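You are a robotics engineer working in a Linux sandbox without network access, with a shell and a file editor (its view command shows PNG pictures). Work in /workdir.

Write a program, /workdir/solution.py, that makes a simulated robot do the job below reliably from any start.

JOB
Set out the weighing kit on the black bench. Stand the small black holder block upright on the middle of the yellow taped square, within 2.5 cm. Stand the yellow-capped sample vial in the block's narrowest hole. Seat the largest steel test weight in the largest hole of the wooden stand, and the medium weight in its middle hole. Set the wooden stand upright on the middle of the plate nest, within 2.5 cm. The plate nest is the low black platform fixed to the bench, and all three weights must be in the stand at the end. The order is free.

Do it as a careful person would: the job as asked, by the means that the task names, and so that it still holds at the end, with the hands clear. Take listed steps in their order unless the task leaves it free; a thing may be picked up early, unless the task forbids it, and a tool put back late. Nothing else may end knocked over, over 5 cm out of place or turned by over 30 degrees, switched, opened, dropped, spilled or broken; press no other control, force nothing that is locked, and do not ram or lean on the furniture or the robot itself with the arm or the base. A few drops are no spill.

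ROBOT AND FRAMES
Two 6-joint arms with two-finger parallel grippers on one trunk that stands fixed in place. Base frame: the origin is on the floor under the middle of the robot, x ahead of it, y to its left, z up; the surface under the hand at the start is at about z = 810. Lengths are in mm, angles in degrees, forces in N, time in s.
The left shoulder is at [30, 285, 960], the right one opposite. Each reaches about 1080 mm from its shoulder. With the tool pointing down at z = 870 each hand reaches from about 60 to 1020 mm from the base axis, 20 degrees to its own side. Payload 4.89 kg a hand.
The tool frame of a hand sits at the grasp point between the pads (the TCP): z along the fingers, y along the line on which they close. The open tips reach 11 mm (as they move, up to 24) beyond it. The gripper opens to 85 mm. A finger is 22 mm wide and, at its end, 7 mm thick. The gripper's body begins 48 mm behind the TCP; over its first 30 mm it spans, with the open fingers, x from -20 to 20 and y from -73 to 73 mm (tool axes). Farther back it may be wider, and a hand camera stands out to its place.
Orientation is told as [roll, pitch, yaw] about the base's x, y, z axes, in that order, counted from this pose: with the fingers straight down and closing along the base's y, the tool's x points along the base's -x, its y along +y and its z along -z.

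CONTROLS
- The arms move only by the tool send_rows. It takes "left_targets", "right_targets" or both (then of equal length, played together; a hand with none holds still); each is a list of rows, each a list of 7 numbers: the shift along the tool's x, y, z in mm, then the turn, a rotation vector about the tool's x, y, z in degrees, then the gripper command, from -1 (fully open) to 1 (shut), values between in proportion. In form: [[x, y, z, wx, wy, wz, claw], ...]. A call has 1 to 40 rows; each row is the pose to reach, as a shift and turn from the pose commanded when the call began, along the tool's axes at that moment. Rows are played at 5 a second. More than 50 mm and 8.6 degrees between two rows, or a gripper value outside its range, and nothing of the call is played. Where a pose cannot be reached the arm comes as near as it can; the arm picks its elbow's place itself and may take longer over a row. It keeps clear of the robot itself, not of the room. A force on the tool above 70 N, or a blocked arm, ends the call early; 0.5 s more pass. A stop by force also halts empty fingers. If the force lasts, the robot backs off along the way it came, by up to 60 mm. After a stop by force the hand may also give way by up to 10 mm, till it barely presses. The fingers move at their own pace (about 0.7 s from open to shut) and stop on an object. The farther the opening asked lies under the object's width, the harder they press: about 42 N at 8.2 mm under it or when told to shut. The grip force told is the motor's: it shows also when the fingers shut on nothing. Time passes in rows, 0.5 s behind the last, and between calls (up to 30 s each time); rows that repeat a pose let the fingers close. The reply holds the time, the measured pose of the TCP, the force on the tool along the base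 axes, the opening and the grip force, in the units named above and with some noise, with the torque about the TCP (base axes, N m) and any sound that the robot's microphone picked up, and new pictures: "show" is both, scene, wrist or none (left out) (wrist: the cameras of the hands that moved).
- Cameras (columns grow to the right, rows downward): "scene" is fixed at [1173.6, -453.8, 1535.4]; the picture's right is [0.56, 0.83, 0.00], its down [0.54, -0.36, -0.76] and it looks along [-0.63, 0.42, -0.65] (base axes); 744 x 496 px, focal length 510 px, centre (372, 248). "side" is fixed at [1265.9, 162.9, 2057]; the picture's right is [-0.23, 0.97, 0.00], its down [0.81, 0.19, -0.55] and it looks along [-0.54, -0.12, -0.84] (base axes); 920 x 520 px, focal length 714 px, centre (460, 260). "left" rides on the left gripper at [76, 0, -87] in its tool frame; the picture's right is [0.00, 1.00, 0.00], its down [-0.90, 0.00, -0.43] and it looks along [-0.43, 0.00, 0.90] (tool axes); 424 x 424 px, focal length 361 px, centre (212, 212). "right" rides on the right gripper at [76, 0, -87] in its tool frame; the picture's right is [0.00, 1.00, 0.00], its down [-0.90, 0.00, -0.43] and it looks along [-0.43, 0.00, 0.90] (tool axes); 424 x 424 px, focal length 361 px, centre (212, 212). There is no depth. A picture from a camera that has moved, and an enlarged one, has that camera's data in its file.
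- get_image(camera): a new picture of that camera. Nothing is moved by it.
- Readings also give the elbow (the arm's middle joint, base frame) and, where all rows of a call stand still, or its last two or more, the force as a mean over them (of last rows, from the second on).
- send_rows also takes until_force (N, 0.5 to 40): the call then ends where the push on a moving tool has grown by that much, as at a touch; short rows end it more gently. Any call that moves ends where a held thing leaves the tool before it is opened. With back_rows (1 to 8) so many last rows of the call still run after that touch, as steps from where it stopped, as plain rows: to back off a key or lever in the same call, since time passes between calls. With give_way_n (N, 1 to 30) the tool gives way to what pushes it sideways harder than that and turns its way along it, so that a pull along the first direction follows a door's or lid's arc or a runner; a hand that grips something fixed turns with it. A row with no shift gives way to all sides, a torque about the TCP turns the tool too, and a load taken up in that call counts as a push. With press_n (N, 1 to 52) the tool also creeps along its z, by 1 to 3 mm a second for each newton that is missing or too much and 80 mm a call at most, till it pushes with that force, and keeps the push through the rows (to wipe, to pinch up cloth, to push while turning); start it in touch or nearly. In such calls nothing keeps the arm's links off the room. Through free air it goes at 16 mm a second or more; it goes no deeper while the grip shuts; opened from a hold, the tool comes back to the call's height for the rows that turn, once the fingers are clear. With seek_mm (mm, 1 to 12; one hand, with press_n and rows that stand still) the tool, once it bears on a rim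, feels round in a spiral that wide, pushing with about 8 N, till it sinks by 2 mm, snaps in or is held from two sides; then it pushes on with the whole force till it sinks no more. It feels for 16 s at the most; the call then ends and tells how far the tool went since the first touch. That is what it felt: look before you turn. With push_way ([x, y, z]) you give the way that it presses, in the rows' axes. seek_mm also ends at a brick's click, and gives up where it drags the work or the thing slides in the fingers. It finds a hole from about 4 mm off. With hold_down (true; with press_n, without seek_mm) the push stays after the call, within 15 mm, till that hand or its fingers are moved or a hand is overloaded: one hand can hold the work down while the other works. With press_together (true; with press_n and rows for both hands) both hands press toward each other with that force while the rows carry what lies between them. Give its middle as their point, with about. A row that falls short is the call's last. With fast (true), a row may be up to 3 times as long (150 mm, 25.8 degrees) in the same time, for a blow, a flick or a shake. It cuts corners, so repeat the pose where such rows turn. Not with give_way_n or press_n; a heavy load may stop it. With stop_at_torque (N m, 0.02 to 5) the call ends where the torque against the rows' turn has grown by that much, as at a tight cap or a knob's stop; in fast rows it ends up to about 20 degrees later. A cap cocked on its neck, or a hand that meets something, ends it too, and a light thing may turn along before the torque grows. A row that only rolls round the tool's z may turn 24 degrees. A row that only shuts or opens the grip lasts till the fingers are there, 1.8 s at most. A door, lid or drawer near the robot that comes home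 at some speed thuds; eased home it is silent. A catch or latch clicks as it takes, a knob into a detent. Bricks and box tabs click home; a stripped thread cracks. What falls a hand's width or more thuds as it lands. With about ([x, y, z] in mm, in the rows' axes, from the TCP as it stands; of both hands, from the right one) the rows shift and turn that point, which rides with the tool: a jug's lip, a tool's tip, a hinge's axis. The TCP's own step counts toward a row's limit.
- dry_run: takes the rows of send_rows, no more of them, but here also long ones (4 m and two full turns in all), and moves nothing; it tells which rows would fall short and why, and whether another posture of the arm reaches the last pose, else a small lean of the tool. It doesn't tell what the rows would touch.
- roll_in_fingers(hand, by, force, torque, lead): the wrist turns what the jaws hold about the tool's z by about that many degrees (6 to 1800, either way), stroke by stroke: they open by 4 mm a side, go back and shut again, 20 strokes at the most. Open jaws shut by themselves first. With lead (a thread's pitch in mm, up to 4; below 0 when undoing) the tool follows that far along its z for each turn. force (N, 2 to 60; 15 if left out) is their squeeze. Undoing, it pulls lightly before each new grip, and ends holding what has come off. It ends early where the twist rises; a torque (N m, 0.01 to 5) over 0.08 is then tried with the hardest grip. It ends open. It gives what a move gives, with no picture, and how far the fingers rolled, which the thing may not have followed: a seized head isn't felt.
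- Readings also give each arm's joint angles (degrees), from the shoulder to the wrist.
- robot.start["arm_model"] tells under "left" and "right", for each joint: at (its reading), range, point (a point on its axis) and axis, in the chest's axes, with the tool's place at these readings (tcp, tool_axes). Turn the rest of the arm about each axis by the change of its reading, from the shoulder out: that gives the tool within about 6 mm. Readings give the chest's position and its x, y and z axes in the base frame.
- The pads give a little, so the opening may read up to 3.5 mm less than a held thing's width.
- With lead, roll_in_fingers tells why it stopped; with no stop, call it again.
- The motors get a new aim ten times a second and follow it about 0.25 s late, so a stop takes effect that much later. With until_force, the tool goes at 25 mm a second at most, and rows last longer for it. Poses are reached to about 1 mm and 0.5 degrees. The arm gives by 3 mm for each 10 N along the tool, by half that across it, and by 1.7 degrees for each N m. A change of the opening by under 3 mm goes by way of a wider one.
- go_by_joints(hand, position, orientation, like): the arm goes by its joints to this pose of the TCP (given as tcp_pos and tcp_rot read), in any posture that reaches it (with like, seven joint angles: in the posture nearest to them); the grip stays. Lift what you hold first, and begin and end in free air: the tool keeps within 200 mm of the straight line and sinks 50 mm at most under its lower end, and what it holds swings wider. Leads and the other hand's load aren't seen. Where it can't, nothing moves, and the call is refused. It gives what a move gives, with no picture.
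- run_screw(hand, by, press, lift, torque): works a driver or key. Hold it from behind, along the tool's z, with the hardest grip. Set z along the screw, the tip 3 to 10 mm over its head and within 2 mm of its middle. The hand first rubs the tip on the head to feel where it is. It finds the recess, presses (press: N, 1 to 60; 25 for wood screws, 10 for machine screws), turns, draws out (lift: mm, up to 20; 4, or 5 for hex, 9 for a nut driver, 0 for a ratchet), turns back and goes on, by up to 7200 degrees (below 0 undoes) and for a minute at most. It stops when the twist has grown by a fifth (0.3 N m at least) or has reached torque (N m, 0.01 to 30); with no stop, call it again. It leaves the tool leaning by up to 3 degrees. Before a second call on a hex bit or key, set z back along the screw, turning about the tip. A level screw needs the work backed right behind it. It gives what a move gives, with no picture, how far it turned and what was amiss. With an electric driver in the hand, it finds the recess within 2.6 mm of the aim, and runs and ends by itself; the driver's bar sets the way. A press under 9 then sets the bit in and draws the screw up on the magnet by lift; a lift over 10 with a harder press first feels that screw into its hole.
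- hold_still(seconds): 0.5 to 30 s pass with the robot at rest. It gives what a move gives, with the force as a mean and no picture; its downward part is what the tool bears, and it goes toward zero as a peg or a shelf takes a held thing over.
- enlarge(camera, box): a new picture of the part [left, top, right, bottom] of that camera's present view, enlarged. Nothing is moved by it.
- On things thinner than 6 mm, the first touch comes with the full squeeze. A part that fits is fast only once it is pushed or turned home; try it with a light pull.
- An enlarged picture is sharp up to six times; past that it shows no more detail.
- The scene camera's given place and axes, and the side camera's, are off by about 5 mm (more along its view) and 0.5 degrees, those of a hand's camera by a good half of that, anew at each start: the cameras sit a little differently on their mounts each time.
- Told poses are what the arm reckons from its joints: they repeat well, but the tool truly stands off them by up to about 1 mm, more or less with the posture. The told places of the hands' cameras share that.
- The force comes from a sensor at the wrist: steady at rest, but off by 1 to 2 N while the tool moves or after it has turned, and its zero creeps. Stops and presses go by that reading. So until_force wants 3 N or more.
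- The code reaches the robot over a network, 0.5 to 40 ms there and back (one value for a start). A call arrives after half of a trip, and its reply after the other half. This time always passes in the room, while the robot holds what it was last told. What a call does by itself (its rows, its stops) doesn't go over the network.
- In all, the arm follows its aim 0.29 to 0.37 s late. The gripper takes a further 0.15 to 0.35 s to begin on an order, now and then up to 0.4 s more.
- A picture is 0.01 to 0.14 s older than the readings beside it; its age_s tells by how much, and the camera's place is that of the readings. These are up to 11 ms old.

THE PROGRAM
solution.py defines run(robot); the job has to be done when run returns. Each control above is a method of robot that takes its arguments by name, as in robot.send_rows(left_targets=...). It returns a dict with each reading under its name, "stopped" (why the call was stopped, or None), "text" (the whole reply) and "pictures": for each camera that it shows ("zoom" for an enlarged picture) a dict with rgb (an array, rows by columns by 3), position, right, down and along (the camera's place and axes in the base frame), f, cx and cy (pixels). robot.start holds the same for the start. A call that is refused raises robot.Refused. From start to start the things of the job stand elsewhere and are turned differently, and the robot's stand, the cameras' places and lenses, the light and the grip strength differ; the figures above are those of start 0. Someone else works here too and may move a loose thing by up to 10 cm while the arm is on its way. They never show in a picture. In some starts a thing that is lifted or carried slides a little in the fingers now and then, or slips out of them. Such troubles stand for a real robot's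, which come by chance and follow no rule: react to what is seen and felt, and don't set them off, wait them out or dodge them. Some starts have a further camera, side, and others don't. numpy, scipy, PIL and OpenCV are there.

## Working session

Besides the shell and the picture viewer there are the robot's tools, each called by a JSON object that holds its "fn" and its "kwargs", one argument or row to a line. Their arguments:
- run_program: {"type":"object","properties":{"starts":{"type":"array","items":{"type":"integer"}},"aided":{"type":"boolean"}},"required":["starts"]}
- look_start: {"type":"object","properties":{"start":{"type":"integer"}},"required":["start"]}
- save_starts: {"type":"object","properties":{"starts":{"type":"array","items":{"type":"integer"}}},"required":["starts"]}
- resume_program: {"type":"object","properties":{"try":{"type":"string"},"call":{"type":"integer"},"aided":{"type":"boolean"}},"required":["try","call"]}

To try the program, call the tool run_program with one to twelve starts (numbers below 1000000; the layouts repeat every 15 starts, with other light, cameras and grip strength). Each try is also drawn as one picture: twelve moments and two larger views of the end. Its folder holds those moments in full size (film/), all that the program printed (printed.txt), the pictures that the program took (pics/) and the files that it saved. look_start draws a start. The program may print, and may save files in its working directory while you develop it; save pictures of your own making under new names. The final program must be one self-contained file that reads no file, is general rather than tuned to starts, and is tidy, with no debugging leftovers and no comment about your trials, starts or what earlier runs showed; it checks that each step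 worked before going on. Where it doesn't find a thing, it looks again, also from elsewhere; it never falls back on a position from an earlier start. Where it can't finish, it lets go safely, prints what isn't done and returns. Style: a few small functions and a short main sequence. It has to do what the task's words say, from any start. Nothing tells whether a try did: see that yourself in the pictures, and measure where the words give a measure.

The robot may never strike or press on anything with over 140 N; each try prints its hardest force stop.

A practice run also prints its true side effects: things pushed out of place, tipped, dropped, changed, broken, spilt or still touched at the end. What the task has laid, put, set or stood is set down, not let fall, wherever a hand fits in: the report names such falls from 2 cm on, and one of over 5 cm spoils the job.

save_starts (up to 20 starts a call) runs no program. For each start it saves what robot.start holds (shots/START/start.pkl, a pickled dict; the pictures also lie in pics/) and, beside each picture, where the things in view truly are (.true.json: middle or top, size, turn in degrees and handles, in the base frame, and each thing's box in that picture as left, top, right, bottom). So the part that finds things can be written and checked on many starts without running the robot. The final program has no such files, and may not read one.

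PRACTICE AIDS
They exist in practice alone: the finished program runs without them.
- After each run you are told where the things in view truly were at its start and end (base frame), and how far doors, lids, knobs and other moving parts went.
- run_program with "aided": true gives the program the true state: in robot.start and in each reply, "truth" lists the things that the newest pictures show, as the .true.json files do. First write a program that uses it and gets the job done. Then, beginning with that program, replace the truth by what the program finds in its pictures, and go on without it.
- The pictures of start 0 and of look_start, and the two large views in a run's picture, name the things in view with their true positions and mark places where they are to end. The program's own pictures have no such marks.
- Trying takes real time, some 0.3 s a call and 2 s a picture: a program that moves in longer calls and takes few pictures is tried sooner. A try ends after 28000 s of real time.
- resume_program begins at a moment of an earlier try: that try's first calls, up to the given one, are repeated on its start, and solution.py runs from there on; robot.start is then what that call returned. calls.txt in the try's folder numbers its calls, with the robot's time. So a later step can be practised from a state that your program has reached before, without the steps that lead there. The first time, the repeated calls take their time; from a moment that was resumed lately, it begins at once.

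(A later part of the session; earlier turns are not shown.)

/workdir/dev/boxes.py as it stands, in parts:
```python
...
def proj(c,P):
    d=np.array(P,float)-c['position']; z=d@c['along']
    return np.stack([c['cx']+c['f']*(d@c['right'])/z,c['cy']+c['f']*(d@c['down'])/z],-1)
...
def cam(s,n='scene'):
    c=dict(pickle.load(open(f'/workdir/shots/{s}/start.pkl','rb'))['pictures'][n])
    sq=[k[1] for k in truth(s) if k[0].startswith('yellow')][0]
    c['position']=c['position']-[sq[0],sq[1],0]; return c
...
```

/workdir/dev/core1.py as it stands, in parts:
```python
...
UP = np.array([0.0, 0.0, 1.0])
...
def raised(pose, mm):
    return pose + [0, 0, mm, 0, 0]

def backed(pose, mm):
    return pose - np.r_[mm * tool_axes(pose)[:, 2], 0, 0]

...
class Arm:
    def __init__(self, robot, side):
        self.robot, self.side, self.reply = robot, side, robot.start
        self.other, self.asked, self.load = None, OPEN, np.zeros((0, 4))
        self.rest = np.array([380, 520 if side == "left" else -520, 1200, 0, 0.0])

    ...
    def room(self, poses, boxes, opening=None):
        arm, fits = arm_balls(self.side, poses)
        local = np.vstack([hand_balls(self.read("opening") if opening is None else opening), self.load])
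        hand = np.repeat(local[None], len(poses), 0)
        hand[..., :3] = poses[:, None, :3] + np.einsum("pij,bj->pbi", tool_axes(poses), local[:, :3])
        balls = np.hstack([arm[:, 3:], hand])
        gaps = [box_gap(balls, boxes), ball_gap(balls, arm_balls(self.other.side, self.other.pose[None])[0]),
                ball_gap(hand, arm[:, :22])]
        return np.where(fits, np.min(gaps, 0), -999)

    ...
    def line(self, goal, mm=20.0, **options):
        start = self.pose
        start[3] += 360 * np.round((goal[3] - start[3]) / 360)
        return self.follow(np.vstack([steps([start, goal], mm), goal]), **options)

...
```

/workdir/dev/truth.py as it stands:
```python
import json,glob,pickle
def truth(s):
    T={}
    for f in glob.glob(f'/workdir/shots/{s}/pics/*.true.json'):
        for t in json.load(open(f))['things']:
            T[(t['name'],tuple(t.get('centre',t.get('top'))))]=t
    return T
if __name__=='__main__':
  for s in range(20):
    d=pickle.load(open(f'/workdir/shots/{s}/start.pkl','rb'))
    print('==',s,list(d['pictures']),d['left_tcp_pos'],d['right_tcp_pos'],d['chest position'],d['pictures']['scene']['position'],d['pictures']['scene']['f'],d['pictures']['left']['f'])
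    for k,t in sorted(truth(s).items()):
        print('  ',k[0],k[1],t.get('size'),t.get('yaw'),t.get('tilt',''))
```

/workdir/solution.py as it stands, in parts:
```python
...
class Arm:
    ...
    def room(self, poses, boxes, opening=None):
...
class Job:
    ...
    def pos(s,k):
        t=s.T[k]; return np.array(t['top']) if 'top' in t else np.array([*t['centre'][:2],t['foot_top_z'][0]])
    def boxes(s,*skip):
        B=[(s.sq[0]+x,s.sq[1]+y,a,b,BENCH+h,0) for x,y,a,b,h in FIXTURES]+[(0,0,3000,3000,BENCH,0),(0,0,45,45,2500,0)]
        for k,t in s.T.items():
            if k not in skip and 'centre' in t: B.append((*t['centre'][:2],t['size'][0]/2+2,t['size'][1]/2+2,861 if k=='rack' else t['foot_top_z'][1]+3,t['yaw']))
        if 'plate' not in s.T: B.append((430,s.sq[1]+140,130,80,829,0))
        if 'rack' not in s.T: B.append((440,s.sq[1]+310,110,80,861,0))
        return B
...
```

{"fn": "run_program", "kwargs": {
  "starts": [2,3,9],
  "aided": true
}}

```text
start 2: the program ran to its end; ended at 138 s after 75 calls; force stops 0; side effects: none; picture: runs/004_start2/film.png
truly, at the start (base frame, mm): vial holder block middle [819.0, 8.0, 836.0], turned -56.0 degrees; yellow taped square top [492.0, 40.0, 810.0], turned -90.0 degrees; sample vial middle [284.0, -244.0, 833.0], turned 163.0 degrees; holder block narrow hole top [823.0, 26.0, 835.0], turned -56.0 degrees; hundred gram test weight middle [429.0, -1.0, 829.0], turned 160.0 degrees; 100 gram hole of the stand top [253.0, 97.0, 816.0], turned -90.0 degrees; fifty gram test weight middle [262.0, 246.0, 825.0], turned 141.0 degrees; 50 gram hole of the stand top [253.0, 62.0, 816.0], turned -90.0 degrees; test weight stand middle [253.0, 65.0, 818.0], turned -90.0 degrees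; plate nest top [735.0, 203.0, 839.0], turned -90.0 degrees; emergency stop middle [731.0, 515.0, 899.0], slid to 0.0 (shut 0.0, open 6.0); clamp valve middle [655.0, 518.0, 862.0], turned to 0.0 degrees (shut 0.0, open 90.0); air pump switch middle [655.0, 578.0, 862.0], turned to 0.0 degrees (shut 0.0, open 90.0); sample vial middle [480.0, 410.0, 836.0], turned -102.0 degrees; sample vial middle [480.0, 370.0, 836.0], turned -71.0 degrees; front clamp jaw middle [830.0, 213.0, 925.0], slid to -1.1 (shut -1.0, open 3.0)
truly, at the end (base frame, mm): vial holder block middle [492.0, 40.0, 836.0], turned -60.0 degrees; yellow taped square top [492.0, 40.0, 810.0], turned -90.0 degrees; sample vial middle [498.0, 57.0, 858.0], turned 163.0 degrees; holder block narrow hole top [498.0, 57.0, 835.0], turned -60.0 degrees; hundred gram test weight middle [253.0, 97.0, 835.0], turned 150.0 degrees; 100 gram hole of the stand top [253.0, 97.0, 816.0], turned -90.0 degrees; fifty gram test weight middle [262.0, 246.0, 825.0], turned 141.0 degrees; 50 gram hole of the stand top [253.0, 62.0, 816.0], turned -90.0 degrees; test weight stand middle [253.0, 65.0, 818.0], turned -90.0 degrees; plate nest top [735.0, 203.0, 839.0], turned -90.0 degrees; microplate lid middle [437.0, 190.0, 823.0], turned -90.0 degrees; microplate middle [437.0, 190.0, 817.0], turned -90.0 degrees; vial rack middle [450.0, 360.0, 824.0], turned -90.0 degrees; sample vial middle [480.0, 370.0, 836.0], turned -71.0 degrees; front clamp jaw middle [830.0, 213.0, 925.0], slid to -1.1 (shut -1.0, open 3.0); sample vial middle [480.0, 410.0, 836.0], turned -102.0 degrees
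truly, parts that move: emergency stop slides from 0 (shut) to 6 (open) mm: 0 at the start, 0 to 0 on the way, 0 at the end; clamp valve turns from 0 (shut) to 90 (open) degrees: 0 at the start, 0 to 0 on the way, 0 at the end; air pump switch turns from 0 (shut) to 90 (open) degrees: 0 at the start, 0 to 0 on the way, 0 at the end; front clamp jaw slides from -1 (shut) to 3 (open) mm: -1.1 at the start, -1.1 to -1.1 on the way, -1.1 at the end; rear clamp jaw slides from -1 (shut) to 3 (open) mm: -1.1 at the start, -1.1 to -1.1 on the way, -1.1 at the end; balance calibrate key slides from 0 (shut) to 2 (open) mm: -0 at the start, -0 to -0 on the way, -0 at the end; balance tare key slides from 0 (shut) to 2 (open) mm: -0 at the start, -0 to -0 on the way, -0 at the end

start 3: the program ran to its end; ended at 174 s after 90 calls; force stops 0; side effects: none; picture: runs/004_start3/film.png
truly, at the start (base frame, mm): vial holder block middle [787.0, -50.0, 836.0], turned -167.0 degrees; yellow taped square top [492.0, 40.0, 810.0], turned -90.0 degrees; sample vial middle [452.0, -78.0, 833.0], turned -65.0 degrees; holder block narrow hole top [802.0, -60.0, 835.0], turned -167.0 degrees; hundred gram test weight middle [317.0, -164.0, 829.0], turned -162.0 degrees; 100 gram hole of the stand top [279.0, 19.0, 816.0], turned -90.0 degrees; fifty gram test weight middle [258.0, 205.0, 825.0], turned -62.0 degrees; 50 gram hole of the stand top [279.0, -16.0, 816.0], turned -90.0 degrees; test weight stand middle [279.0, -13.0, 818.0], turned -90.0 degrees; plate nest top [735.0, 203.0, 839.0], turned -90.0 degrees; glass vial middle [851.0, 213.0, 962.0], turned -60.0 degrees; front clamp jaw middle [830.0, 213.0, 925.0], slid to -1.1 (shut -1.0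, open 3.0); rear clamp jaw middle [873.0, 213.0, 925.0], slid to -1.1 (shut -1.0, open 3.0); microplate lid middle [408.0, 190.0, 823.0], turned -90.0 degrees; microplate middle [408.0, 190.0, 817.0], turned -90.0 degrees; vial clamp module middle [858.0, 213.0, 875.0], turned -90.0 degrees
truly, at the end (base frame, mm): vial holder block middle [493.0, 34.0, 836.0], turned -167.0 degrees; yellow taped square top [492.0, 40.0, 810.0], turned -90.0 degrees; sample vial middle [509.0, 23.0, 858.0], turned -59.0 degrees; holder block narrow hole top [508.0, 24.0, 835.0], turned -167.0 degrees; hundred gram test weight middle [280.0, 19.0, 835.0], turned -165.0 degrees; 100 gram hole of the stand top [279.0, 19.0, 816.0], turned -91.0 degrees; fifty gram test weight middle [278.0, -17.0, 831.0], turned -60.0 degrees; 50 gram hole of the stand top [278.0, -16.0, 816.0], turned -91.0 degrees; test weight stand middle [278.0, -13.0, 818.0], turned -91.0 degrees; plate nest top [735.0, 203.0, 839.0], turned -90.0 degrees; microplate lid middle [408.0, 190.0, 823.0], turned -90.0 degrees; microplate middle [408.0, 190.0, 817.0], turned -90.0 degrees; twenty gram test weight middle [278.0, -47.0, 827.0], turned -90.0 degrees; sample vial middle [451.0, 370.0, 836.0], turned -71.0 degrees; vial rack middle [421.0, 360.0, 824.0], turned -90.0 degrees; front clamp jaw middle [830.0, 213.0, 925.0], slid to -1.1 (shut -1.0, open 3.0)
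truly, parts that move: front clamp jaw slides from -1 (shut) to 3 (open) mm: -1.1 at the start, -1.1 to -1.1 on the way, -1.1 at the end; rear clamp jaw slides from -1 (shut) to 3 (open) mm: -1.1 at the start, -1.1 to -1.1 on the way, -1.1 at the end; clamp valve turns from 0 (shut) to 90 (open) degrees: 0 at the start, 0 to 0 on the way, 0 at the end

start 9: the program ran to its end; ended at 176 s after 85 calls; force stops 0; side effects: weight tipped; weight was pushed out of place; picture: runs/004_start9/film.png
truly, at the start (base frame, mm): vial holder block middle [900.0, -156.0, 836.0], turned 11.0 degrees; yellow taped square top [492.0, -10.0, 810.0], turned -90.0 degrees; sample vial middle [623.0, -288.0, 833.0], turned -132.0 degrees; holder block narrow hole top [885.0, -145.0, 835.0], turned 11.0 degrees; hundred gram test weight middle [473.0, -110.0, 829.0], turned 95.0 degrees; 100 gram hole of the stand top [357.0, 25.0, 816.0], turned -90.0 degrees; fifty gram test weight middle [379.0, 199.0, 825.0], turned -115.0 degrees; 50 gram hole of the stand top [357.0, -10.0, 816.0], turned -90.0 degrees; test weight stand middle [357.0, -7.0, 818.0], turned -90.0 degrees; plate nest top [735.0, 153.0, 839.0], turned -90.0 degrees; microplate lid middle [463.0, 140.0, 823.0], turned -90.0 degrees; sample vial middle [506.0, 320.0, 836.0], turned -71.0 degrees; microplate middle [463.0, 140.0, 817.0], turned -90.0 degrees; front clamp jaw middle [830.0, 163.0, 925.0], slid to -1.1 (shut -1.0, open 3.0); vial rack middle [476.0, 310.0, 824.0], turned -90.0 degrees; glass vial middle [851.0, 163.0, 962.0], turned -60.0 degrees
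truly, at the end (base frame, mm): vial holder block middle [900.0, -156.0, 836.0], turned 11.0 degrees; yellow taped square top [492.0, -10.0, 810.0], turned -90.0 degrees; sample vial middle [885.0, -145.0, 858.0], turned -135.0 degrees; holder block narrow hole top [885.0, -145.0, 835.0], turned 11.0 degrees; hundred gram test weight middle [742.0, 153.0, 850.0], turned -140.0 degrees; 100 gram hole of the stand top [645.0, 51.0, 816.0], turned 120.0 degrees; fifty gram test weight middle [640.0, 170.0, 819.0], turned -124.0 degrees; 50 gram hole of the stand top [628.0, 81.0, 816.0], turned 120.0 degrees; test weight stand middle [630.0, 79.0, 818.0], turned 120.0 degrees; plate nest top [735.0, 153.0, 839.0], turned -90.0 degrees; air hose middle [964.0, 108.0, 838.0]; shaker lead tail middle [1038.0, 46.0, 816.0]; shaker lead tail middle [1040.0, 54.0, 816.0]; front clamp jaw middle [830.0, 163.0, 925.0], slid to -1.1 (shut -1.0, open 3.0); glass vial middle [851.0, 163.0, 962.0], turned -60.0 degrees; rear clamp jaw middle [873.0, 163.0, 925.0], slid to -1.1 (shut -1.0, open 3.0)
truly, parts that move: front clamp jaw slides from -1 (shut) to 3 (open) mm: -1.1 at the start, -1.1 to -1.1 on the way, -1.1 at the end; rear clamp jaw slides from -1 (shut) to 3 (open) mm: -1.1 at the start, -1.1 to -1.1 on the way, -1.1 at the end
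```

```bash
cd /workdir; for s in 2 3 9; do echo == $s; grep -v 'as much as was\|^ *$' runs/004_start$s/printed.txt | cut -c1-260; done
```

```text
== 2
big right [429.   -1.  847.4 -80.    0. ] [253.   97.3 853.4 -90.    0. ]
  big gripped t 51.5 rel [-0.4 -0.1 16.8] tilt 0 foot 810.0 open 21.6 37.6 F [ 0.1  0.4 -0.1]
  big lifted t 53.1 rel [-0.5  0.2 16.6] tilt 0 foot 836.0 open 21.6 37.8 F [-0.4  0.3 -1.2]
  big carried t 55.4 rel [-0.2  0.8 17.5] tilt 0 foot 839.0 open 21.6 37.6 F [-0.2 -0.4 -0.6]
  big down t 59.7 rel [-0.4  0.5 16.6] tilt 0 foot 816.0 open 21.6 37.7 F [ 0.2 -0.1  0.5]
   left -0.7533333333333303
  end [ 0.  -0.3  0. ] 0
TROUBLE med no grasp med
{'name': 'fifty gram test weight', 'centre': [262.0, 246.0, 825.0], 'size': [18.0, 18.0, 30.0], 'yaw': 141.0, 'tilt': 0, 'foot_top_z': [810.0, 840.0]}
TROUBLE stand no grasp stand
{'name': 'test weight stand', 'centre': [253.0, 65.0, 818.0], 'size': [104.0, 42.0, 16.0], 'yaw': -90.0, 'tilt': 0, 'foot_top_z': [810.0, 826.0]}
block left [819.    8.  852.9  34.    0. ] [492.   40.  852.9  30.    0. ]
  block gripped t 89.6 rel [ 0.4 -0.2 17.5] tilt 0 foot 810.0 open 45.9 37.7 F [ 0.4 -0.2  0.1]
  block lifted t 91.2 rel [ 0.1 -0.  17.2] tilt 0 foot 834.0 open 45.9 38.2 F [-0.2  0.1 -1.8]
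  block carried t 94.2 rel [ 0.5  0.1 16.9] tilt 0 foot 821.0 open 45.9 37.2 F [ 0.   0.1 -1.5]
  block down t 97.2 rel [ 0.2 -0.  16.1] tilt 0 foot 810.0 open 45.9 37.4 F [-0.2 -0.3  0.5]
   left 0.18000000000006366
  end [0. 0. 0.] 0
vial left [ 284. -244.  864.  -32.    0.] [497.8  57.8 889.  -30.    0. ]
  vial gripped t 120.9 rel [-0.1  0.3 30.9] tilt 0 foot 810.0 open 14.4 37.7 F [-0.6 -0.6  0.7]
  vial lifted t 122.5 rel [-0.4 -0.3 30.4] tilt 0 foot 835.0 open 14.4 37.8 F [-0.4 -0.4 -0.1]
  vial carried t 125.9 rel [-0.5 -0.5 30.4] tilt 0 foot 875.0 open 14.4 37.5 F [-0.1 -0.4  0.4]
  vial down t 132.6 rel [-0.7 -0.1 30.9] tilt 0 foot 835.0 open 14.4 37.9 F [-0.1  0.1  0.3]
   left -0.05000000000006821
  end [ 0.2 -0.8  0. ] 0
== 3
big right [ 317.  -164.   847.4  -87.     0. ] [279.   19.3 853.4 -90.    0. ]
  moved by [  2. -60.   0.]
  big gripped t 55.0 rel [ 0.  -0.8 18.4] tilt 0 foot 810.0 open 21.7 24.4 F [ 0.5 -0.5  0.5]
  big lifted t 56.7 rel [ 0.2  0.3 17.9] tilt 0 foot 835.0 open 21.7 23.6 F [-0.1 -0.5 -1. ]
  big carried t 59.3 rel [-0.3  0.3 17.3] tilt 0 foot 837.0 open 21.7 23.8 F [ 0.1 -0.9 -0.5]
  big down t 63.5 rel [-0.1  0.6 17.2] tilt 0 foot 816.0 open 21.7 24.2 F [-0.2  0.3  0. ]
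   left -0.15333333333330756
  end [ 1.4 -0.3  0. ] 0
med right [258.  205.  846.5  88.    0. ] [277.9 -16.  852.5  90.    0. ]
  med gripped t 82.0 rel [-0.   0.  22.1] tilt 0 foot 810.0 open 17.7 23.6 F [-0.3 -0.2  0.2]
  med lifted t 83.6 rel [-0.2 -0.8 22.1] tilt 1 foot 834.0 open 17.7 23.6 F [-0.6  0.7 -1. ]
  med carried t 86.3 rel [ 0.1 -0.4 22. ] tilt 0 foot 837.0 open 17.7 23.3 F [-1.1  0.2 -0.7]
  med down t 90.4 rel [-0.4 -0.6 21.9] tilt 1 foot 816.0 open 17.7 23.7 F [-0.5  0.4 -0.2]
   left 0.4199999999999591
  end [ 0.1 -1.   0. ] 0
TROUBLE stand no grasp stand
{'name': 'test weight stand', 'centre': [278.0, -13.0, 818.0], 'size': [104.0, 42.0, 16.0], 'yaw': -91.0, 'tilt': 0, 'foot_top_z': [810.0, 826.0]}
block left [787.  -50.  852.9  13.    0. ] [492.   40.  852.9  15.    0. ]
  block gripped t 117.7 rel [ 0.5  0.1 17.3] tilt 0 foot 810.0 open 50.7 23.6 F [-0.3  0.2  0. ]
  block lifted t 119.4 rel [ 0.2  0.  16.5] tilt 0 foot 834.0 open 50.7 24.0 F [ 0.   0.4 -2.1]
  block carried t 122.4 rel [ 0.3 -0.2 16.3] tilt 1 foot 820.0 open 50.7 23.7 F [ 0.2  0.2 -1.5]
  block down t 125.2 rel [ 0.8 -0.2 16.3] tilt 0 foot 810.0 open 50.7 23.7 F [ 0.3 -0.5 -0.6]
   left 0.37999999999999545
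  end [-1.  0.  0.] 0
vial left [452. -78. 864.  -5.   0.] [506.7  29.8 889.    0.    0. ]
  vial gripped t 151.6 rel [-0.5  0.4 30.9] tilt 0 foot 810.0 open 14.4 23.4 F [-0.1  0.2 -0.1]
  vial lifted t 153.2 rel [-0.5  0.6 31.5] tilt 1 foot 835.0 open 14.4 23.6 F [ 0.1  0.  -0.1]
  vial carried t 155.1 rel [ 0.1  0.1 31.3] tilt 0 foot 874.0 open 14.4 24.0 F [0.2 0.7 0. ]
  vial down t 158.1 rel [ 0.2 -0.5 31. ] tilt 0 foot 863.0 open 14.4 23.5 F [-0.1  0.3  0.4]
   left 28.049999999999955
   stop: 168.6 stopped in row 3 (left hand): it sank and bears again, or is held from two sides; the commanded pose is now th
d in row 3 (left hand): it sank and bears again, or is held from two sides; the commanded pose is now the measured one
  vial sought t 168.6 rel [-1.8 -0.3 30.3] tilt 7 foot 848.0 open 14.4 23.5 F [-0.2  0.2  0.2]
   left 13.349999999999909
  end [ 0.7 -0.3  0. ] 0
== 9
big right [ 473.  -110.   847.4  -85.     0. ] [357.   25.3 853.4 -90.    0. ]
  big gripped t 53.3 rel [ 0.   0.6 17.7] tilt 0 foot 810.0 open 22.0 20.2 F [ 0.3 -0.4  0.7]
  big lifted t 55.0 rel [ 0.4  0.4 18.2] tilt 0 foot 835.0 open 22.0 19.4 F [-0.7  0.1 -1. ]
  big carried t 57.1 rel [ 0.6  0.4 17.7] tilt 0 foot 838.0 open 22.0 19.5 F [-0.4  0.  -0.8]
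  big down t 61.3 rel [ 0.5  0.8 17.3] tilt 0 foot 816.0 open 22.0 19.7 F [0.2 0.1 0.4]
   left -0.053333333333398514
  end [0.  0.7 0. ] 0
med right [379.  199.  846.5 -40.    0. ] [357.  -10.  852.5 -90.    0. ]
  med gripped t 76.3 rel [ 0.3  0.5 21.5] tilt 0 foot 810.0 open 17.7 19.7 F [-0.4 -0.3  1. ]
  med lifted t 78.0 rel [ 0.4  0.2 21.2] tilt 0 foot 835.0 open 17.7 19.5 F [-0.2 -0.7 -0.4]
  med carried t 80.8 rel [ 0.6  0.7 24.1] tilt 0 foot 836.0 open 17.7 19.9 F [0.6 1.1 1.6]
  med down t 83.3 rel [ 0.4  0.2 23.4] tilt 0 foot 826.0 open 17.7 19.5 F [ 0.2  0.1 -1.3]
   left 11.919999999999959
  med sought t 101.1 rel [ 0.7  0.7 23.5] tilt 0 foot 816.0 open 17.7 20.1 F [0.9 1.4 7.8]
   left 2.019999999999982
  end [ 0.1 -1.   0. ] 0
stand right [358.2   5.  835.3  89.    0. ] [735.  143.  864.3 -90.    0. ]
  stand gripped t 120.6 rel [10.  -0.8 18. ] tilt 0 foot 810.0 open 42.0 19.9 F [-0.8  0.1  0.2]
  stand lifted t 122.3 rel [10.1 -0.9 17.4] tilt 0 foot 834.0 open 42.0 20.2 F [-0.8 -0.1 -2.5]
   stop: 127.8 stopped in row 26 (right hand): the held thing left the tool; the commanded pose is now the measured one
  stand carried t 127.8 rel [ 3.7 -3.2 31. ] tilt 44 foot 838.0 open 48.1 15.8 F [-18.9   5.7  25.5]
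TROUBLE stand the right arm did not arrive: stopped in row 26 (right hand): the held thing left the tool; the commanded pose is now the measured one [680.1 131.2 892.  -74.6   0.1] [735.  143.  876.3 -90.    0. ]
, 1.0]]
stopped in row 26 (right hand): the held thing left the tool; the commanded pose is now the measured one
{'name': 'test weight stand', 'centre': [630.0, 79.0, 818.0], 'size': [104.0, 42.0, 16.0], 'yaw': 120.0, 'tilt': 0, 'foot_top_z': [810.0, 826.0]}
TROUBLE block no grasp block
{'name': 'vial holder block', 'centre': [900.0, -156.0, 836.0], 'size': [46.0, 51.0, 53.0], 'yaw': 11.0, 'tilt': 0, 'foot_top_z': [810.0, 863.0]}
vial left [ 610.8 -288.6  860.7    3.   -30. ] [ 872.9 -144.7  885.7    0.   -30. ]
  vial gripped t 157.1 rel [ 3.1 -0.3 30.1] tilt 0 foot 810.0 open 14.8 19.8 F [-0.1  0.2 -0.5]
  vial lifted t 158.8 rel [ 3.   0.2 30. ] tilt 0 foot 835.0 open 14.8 19.3 F [ 0.4  0.  -0.2]
  vial carried t 163.6 rel [ 2.6 -0.2 30.1] tilt 1 foot 876.0 open 14.8 19.6 F [ 0.4 -0.2 -0.3]
  vial down t 170.0 rel [ 2.8 -0.2 30. ] tilt 0 foot 839.0 open 14.8 20.4 F [ 0.  -0.4  0.9]
   left 3.7256788774705
  end [-0.1 -0.3  0. ] 0
```

```bash
cd /workdir; cp solution.py dev/aided1.py; cat > dev/sheet.py <<'E'
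import pickle,numpy as np,cv2,sys
from PIL import Image
def sheet(ims,labels,out,cols=4,size=318):
    T=[]
    for im,l in zip(ims,labels):
        t=cv2.resize(np.ascontiguousarray(im),(size,size),interpolation=cv2.INTER_AREA if im.shape[0]>size else cv2.INTER_CUBIC); cv2.putText(t,str(l),(3,13),0,.42,(0,255,0),1); T.append(t)
    T+= [T[0]*0]*(-len(T)%cols)
    Image.fromarray(np.vstack([np.hstack(T[i:i+cols]) for i in range(0,len(T),cols)])).save(out)
if __name__=='__main__':
    P=pickle.load(open(f'/workdir/runs/{sys.argv[1]}/pics.pkl','rb'))
    idx=eval(sys.argv[2]) if len(sys.argv)>2 else range(len(P))
    idx=[i for i in idx if i<len(P)]
    sheet([P[i]['rgb'] for i in idx],[f"{i} {P[i].get('tag','')}" for i in idx],'/workdir/dev/a.png',*map(int,sys.argv[3:]))
E
python3 dev/sheet.py 004_start9 "[0,1,2,3,4,5,12,13,14,16,17,18,19,20,21,22,23,24,25,26]" 5 280
cat > dev/dbg.py <<'E'
from aided1 import *
class R: pass
r=R(); r.start=pickle.load(open('../shots/2/start.pkl','rb'))
from truth import truth
r.start['truth']=list(truth(2).values())
for s,y in(('left',520),('right',-520)): r.start[s+'_tcp_pos']=[380,y,1200]
J=Job(r)
for a in J.arms:
  for p in ([262,246,846],[253,62,852],[253,75,835],[735,193,864]):
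    P=np.array([[*p,y,0] for y in range(-180,180,45)],float); print(a.side,p,a.room(P,J.boxes('med','stand','big'),40))
E
cd dev; python3 dbg.py
```

```text
left [262, 246, 846] [12.4 11.1  9.  11.1 12.4 11.1  9.  11.1]
left [253, 62, 852] [  18.4   18.4   18.4   18.4   18.4   18.4   18.4 -999. ]
left [253, 75, 835] [   1.4    1.4    1.4    1.4    1.4    1.4    1.4 -999. ]
left [735, 193, 864] [-999.   -5.   -5.   -5.   -5.   -5.   -5.   -5.]
right [262, 246, 846] [-16.1 -13.4  -7.  -51.2 -36.9 -13.4  -7.  -21.4]
right [253, 62, 852] [  18.4 -999.    18.4   18.4   18.4   18.4   18.4   18.4]
right [253, 75, 835] [1.4 1.4 1.4 1.4 1.4 1.4 1.4 1.4]
right [735, 193, 864] [-999. -999. -999. -999. -999. -999. -999. -999.]
```

View /workdir/dev/a.png

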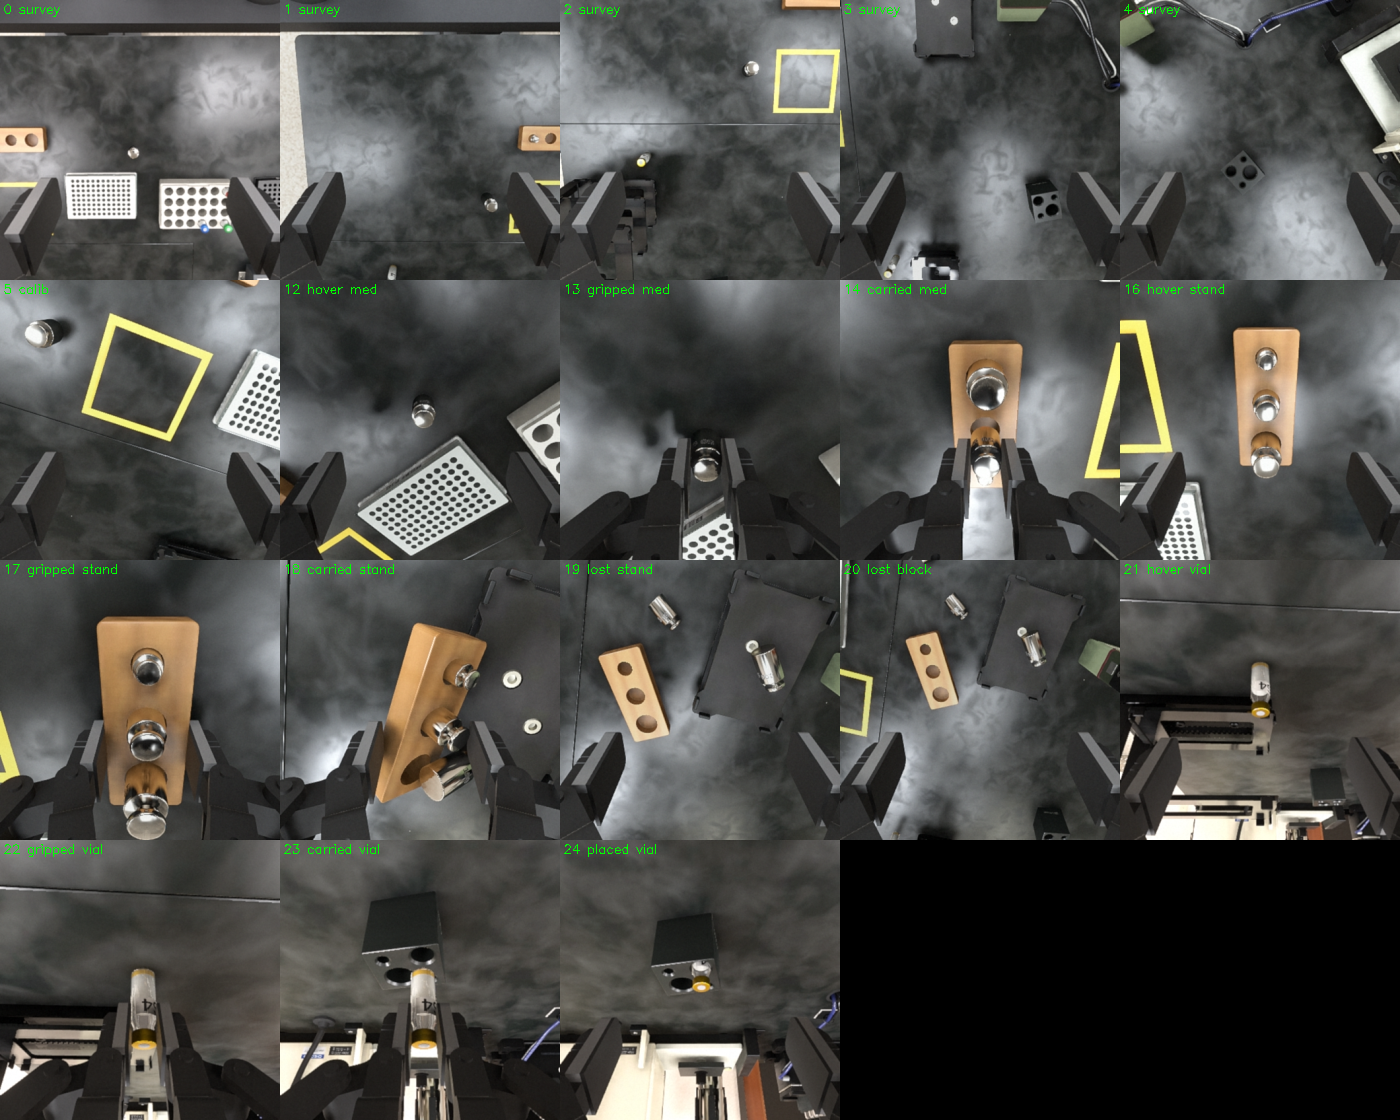

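```bash
cd /workdir/dev; sed -i 's/self.other.pose\[None\]/self.other.rest[None]/; s/\[380, 520 if side == "left" else -520, 1200, 0, 0.0\]/[420, 400 if side == "left" else -400, 1330, 0, 0.0]/' aided1.py core1.py
cat > dbg.py <<'E'
from aided1 import *
from truth import truth
class R: pass
for st in range(15):
  r=R(); r.start=pickle.load(open(f'../shots/{st}/start.pkl','rb'))
  r.start['truth']=list(truth(st).values())
  J=Job(r); t=J.T['block']; print(st,t['centre'],J.sq[1],t['yaw'])
  B=J.boxes('block','stand','big','med'); B=[b for b in B if b[2]<2000]+[(*J.pos('nest')[:2],25,55,888,0)]
  for a in J.arms:
   for skews in ((0,),(-20,-10,10,20)):
    C=[]
    for y in (0,90,180,270):
      for sk in skews:
        for tilt in range(-45,76,5):
            g=backed(np.r_[J.pos('block')+30*UP,(t['yaw']+y+sk+180)%360-180,tilt],13)
            rm=a.room(np.array([g,backed(g,60),raised(g,20)]),B,73).min()
            C.append((round(min(rm,30)),-abs(tilt),int(g[3]),tilt))
    C.sort(reverse=True); print('   ',a.side,len(skews),[(c[0],c[2],c[3]) for c in C[:2]],sum(c[0]>0 for c in C),end='')
   print()
E
python3 dbg.py
```

```text
0 [918.0, -108.0, 836.0] -60.0 175.0
    left 1 [(15, 175, 45), (15, -5, -45)] 6    left 4 [(30, 15, -40), (30, -165, 40)] 18
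    right 1 [(13, 175, 65), (10, 175, 60)] 6    right 4 [(22, 155, 30), (22, -25, -30)] 31
1 [864.0, -151.0, 836.0] -10.0 40.0
    left 1 [(30, 130, 20), (30, -50, -20)] 12    left 4 [(30, 140, 20), (30, -30, -20)] 26
    right 1 [(30, 130, 55), (30, 130, 60)] 10    right 4 [(30, 120, 50), (30, 110, 50)] 28
2 [819.0, 8.0, 836.0] 40.0 -56.0
    left 1 [(30, 124, 0), (30, 34, 0)] 51    left 4 [(30, 144, 0), (30, 134, 0)] 192
    right 1 [(30, 124, 20), (30, 124, 25)] 13    right 4 [(30, 114, 20), (30, 144, 25)] 43
3 [787.0, -50.0, 836.0] 40.0 -167.0
    left 1 [(30, 103, 0), (30, 13, 0)] 49    left 4 [(30, 173, 0), (30, 123, 0)] 204
    right 1 [(30, 103, 35), (30, -77, -35)] 14    right 4 [(30, 123, 30), (30, 113, 30)] 52
4 [944.0, -114.0, 836.0] 90.0 139.0
    left 1 [(30, 139, 35), (30, -41, -35)] 7    left 4 [(30, -21, -35), (30, -31, -35)] 10
    right 1 [(-30, 139, 75), (-38, 139, 70)] 0    right 4 [(-21, 69, -30), (-21, -111, 30)] 0
5 [1027.0, 44.0, 836.0] 190.0 147.0
    left 1 [(7, 147, 35), (7, -33, -35)] 2    left 4 [(30, -13, -35), (30, -13, -40)] 6
    right 1 [(-999, 147, 0), (-999, 57, 0)] 0    right 4 [(-25, -133, 55), (-28, -133, 60)] 0
6 [890.0, 58.0, 836.0] 40.0 -5.0
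    left 1 [(14, 85, 10), (12, 85, 15)] 3    left 4 [(14, 75, 20), (9, 95, 5)] 34
    right 1 [(-2, 175, 70), (-3, 175, 65)] 0    right 4 [(4, -175, 65), (3, -175, 55)] 10
7 [1089.0, -440.0, 836.0] -310.0 -92.0
    left 1 [(-999, 178, 0), (-999, 88, 0)] 0    left 4 [(-999, 168, 0), (-999, 158, 0)] 0
    right 1 [(-31, -2, -35), (-33, -2, -40)] 0    right 4 [(22, 158, 55), (19, 158, 45)] 8
8 [943.0, -58.0, 836.0] -60.0 139.0
    left 1 [(-9, 139, 25), (-9, -41, -25)] 0    left 4 [(-5, 129, 25), (-5, -51, -25)] 0
    right 1 [(-10, 139, 30), (-10, -41, -30)] 0    right 4 [(-9, 159, 20), (-9, 149, 20)] 0
9 [900.0, -156.0, 836.0] -10.0 11.0
    left 1 [(-2, -169, 50), (-3, -169, 60)] 0    left 4 [(30, 171, 35), (30, -9, -35)] 20
    right 1 [(-13, -79, 60), (-20, -79, 55)] 0    right 4 [(30, 121, 55), (24, 121, 60)] 12
10 [777.0, -94.0, 836.0] -10.0 -124.0
    left 1 [(30, 56, 0), (30, -34, 0)] 36    left 4 [(30, 166, 0), (30, 136, 0)] 167
    right 1 [(30, 146, 40), (30, -34, -40)] 12    right 4 [(30, 126, 30), (30, -54, -30)] 72
11 [885.0, -48.0, 836.0] 40.0 -92.0
    left 1 [(30, 178, 15), (30, -2, -15)] 19    left 4 [(30, -22, -10), (30, 168, 15)] 72
    right 1 [(-38, -92, 60), (-38, 178, 65)] 0    right 4 [(30, 158, 65), (28, 158, 60)] 10
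12 [901.0, -91.0, 836.0] -60.0 -84.0
    left 1 [(25, 6, -40), (25, -174, 40)] 10    left 4 [(30, 26, -40), (30, 16, -40)] 39
    right 1 [(-15, 6, -15), (-15, 6, -20)] 0    right 4 [(22, 176, 65), (20, 176, 60)] 34
13 [774.0, -102.0, 836.0] -10.0 114.0
    left 1 [(30, 114, 0), (30, 24, 0)] 46    left 4 [(30, 134, 0), (30, 124, 0)] 171
    right 1 [(30, 114, 30), (30, -66, -30)] 24    right 4 [(30, 124, 30), (30, 104, 30)] 80
14 [944.0, -38.0, 836.0] -10.0 82.0
    left 1 [(3, 172, 45), (3, -8, -45)] 2    left 4 [(13, 12, -45), (13, -168, 45)] 6
    right 1 [(5, 172, 40), (5, -8, -40)] 7    right 4 [(10, 152, 25), (10, -28, -25)] 14
```

```bash
cd /workdir/dev; cat > ov.py <<'E'
from boxes import *
from PIL import Image
F=[(217,-332,48,84,345,0),(366,173,41,19,130,0),(359,173,28,12,177,0),(243,163,47,69,36,0),(485,120,90,18,50,-55),(250,620,125,230,115,0),
   (800,-120,150,110,45,0),(800,-330,180,130,250,0),(800,130,130,110,130,0),(590,45,80,14,22,0)]
def draw(c,crop=None):
    im=cv2.resize(c['rgb'],None,fx=2,fy=2,interpolation=cv2.INTER_CUBIC); im=(255*(im/255)**.7).astype('u1')
    for x,y,a,b,h,yaw in F:
        co,si=np.cos(np.radians(yaw)),np.sin(np.radians(yaw))
        V=np.array([[x+co*i*a-si*j*b,y+si*i*a+co*j*b,810+k*h] for k in (0,1) for i,j in((1,1),(1,-1),(-1,-1),(-1,1))])
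        if ((V-c['position'])@c['along']).min()<20: continue
        q=(proj(c,V)*2).astype(int)
        for i in range(4):
            for m,n in((i,(i+1)%4),(4+i,4+(i+1)%4),(i,i+4)): cv2.line(im,tuple(q[m]),tuple(q[n]),(255,0,0),1)
    if crop is not None:
        u,v=proj(c,crop)*2; u=int(np.clip(u-250,0,im.shape[1]-500)); v=int(np.clip(v-250,0,im.shape[0]-500)); return im[v:v+500,u:u+500]
    return cv2.resize(im,(500,500),interpolation=cv2.INTER_AREA)
def rel(p,y): p=dict(p); p['position']=p['position']-[492,y,0]; return p
A=pickle.load(open('../runs/003_start2/pics.pkl','rb')); B=pickle.load(open('../runs/002_start0/pics.pkl','rb')); C=pickle.load(open('../runs/004_start9/pics.pkl','rb'))
o=[draw(rel(A['far'],40)),draw(rel(B[0],-60)),draw(rel(C[4],-10)),draw(cam(11,'side'),[217,-330,990]),draw(cam(13,'side'),[217,-330,990]),draw(cam(9,'side'),[480,100,850])]
Image.fromarray(np.vstack([np.hstack(o[:3]),np.hstack(o[3:])])).save('a.png')
E
python3 ov.py; cat ../shots/*/pics/*.true.json | grep -o '{"name": "[^"]*\(balance\|shaker\|hotel\|panel\)[^}]*}' | sort | uniq | awk -F'"' '!s[$4]++' | cut -c1-220; python3 -c "
import pickle,glob
S={}
for f in glob.glob('../runs/004_start9/pics.pkl'):
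    for p in pickle.load(open(f,'rb')):
        for t in p['truth']: S[t['name']]=t
for k,t in S.items():
    if any(w in k for w in ('shak','bal','hotel','panel','black','lead','hose')): print(t)"
```

```text
{'name': 'air hose', 'centre': [964.0, 108.0, 838.0], 'corners': [[1010.0, 43.0, 798.0], [914.0, 171.0, 857.0], [900.0, 171.0, 856.0], [1009.0, 43.0, 805.0]], 'top_z': 857.0}
{'name': 'balance cable', 'centre': [1108.0, -320.0, 954.0], 'corners': [[1123.0, -348.0, 1072.0], [1103.0, -292.0, 826.0], [1103.0, -292.0, 826.0], [1113.0, -344.0, 1070.0]], 'top_z': 1072.0}
{'name': 'shaker lead tail', 'centre': [1040.0, 54.0, 816.0], 'corners': [[1068.0, 58.0, 821.0], [1068.0, 58.0, 821.0], [1023.0, 50.0, 796.0], [1023.0, 50.0, 804.0]], 'top_z': 822.0}
{'name': 'shaker lead', 'centre': [1138.0, 23.0, 854.0], 'corners': [[1201.0, 9.0, 878.0], [1075.0, 53.0, 822.0], [1075.0, 53.0, 822.0], [1193.0, 2.0, 879.0]], 'top_z': 879.0}
{'name': 'clamp sensor lead', 'centre': [965.0, 124.0, 821.0], 'corners': [[1017.0, 57.0, 807.0], [914.0, 171.0, 838.0], [885.0, 167.0, 845.0], [1017.0, 57.0, 797.0]], 'top_z': 845.0}
```

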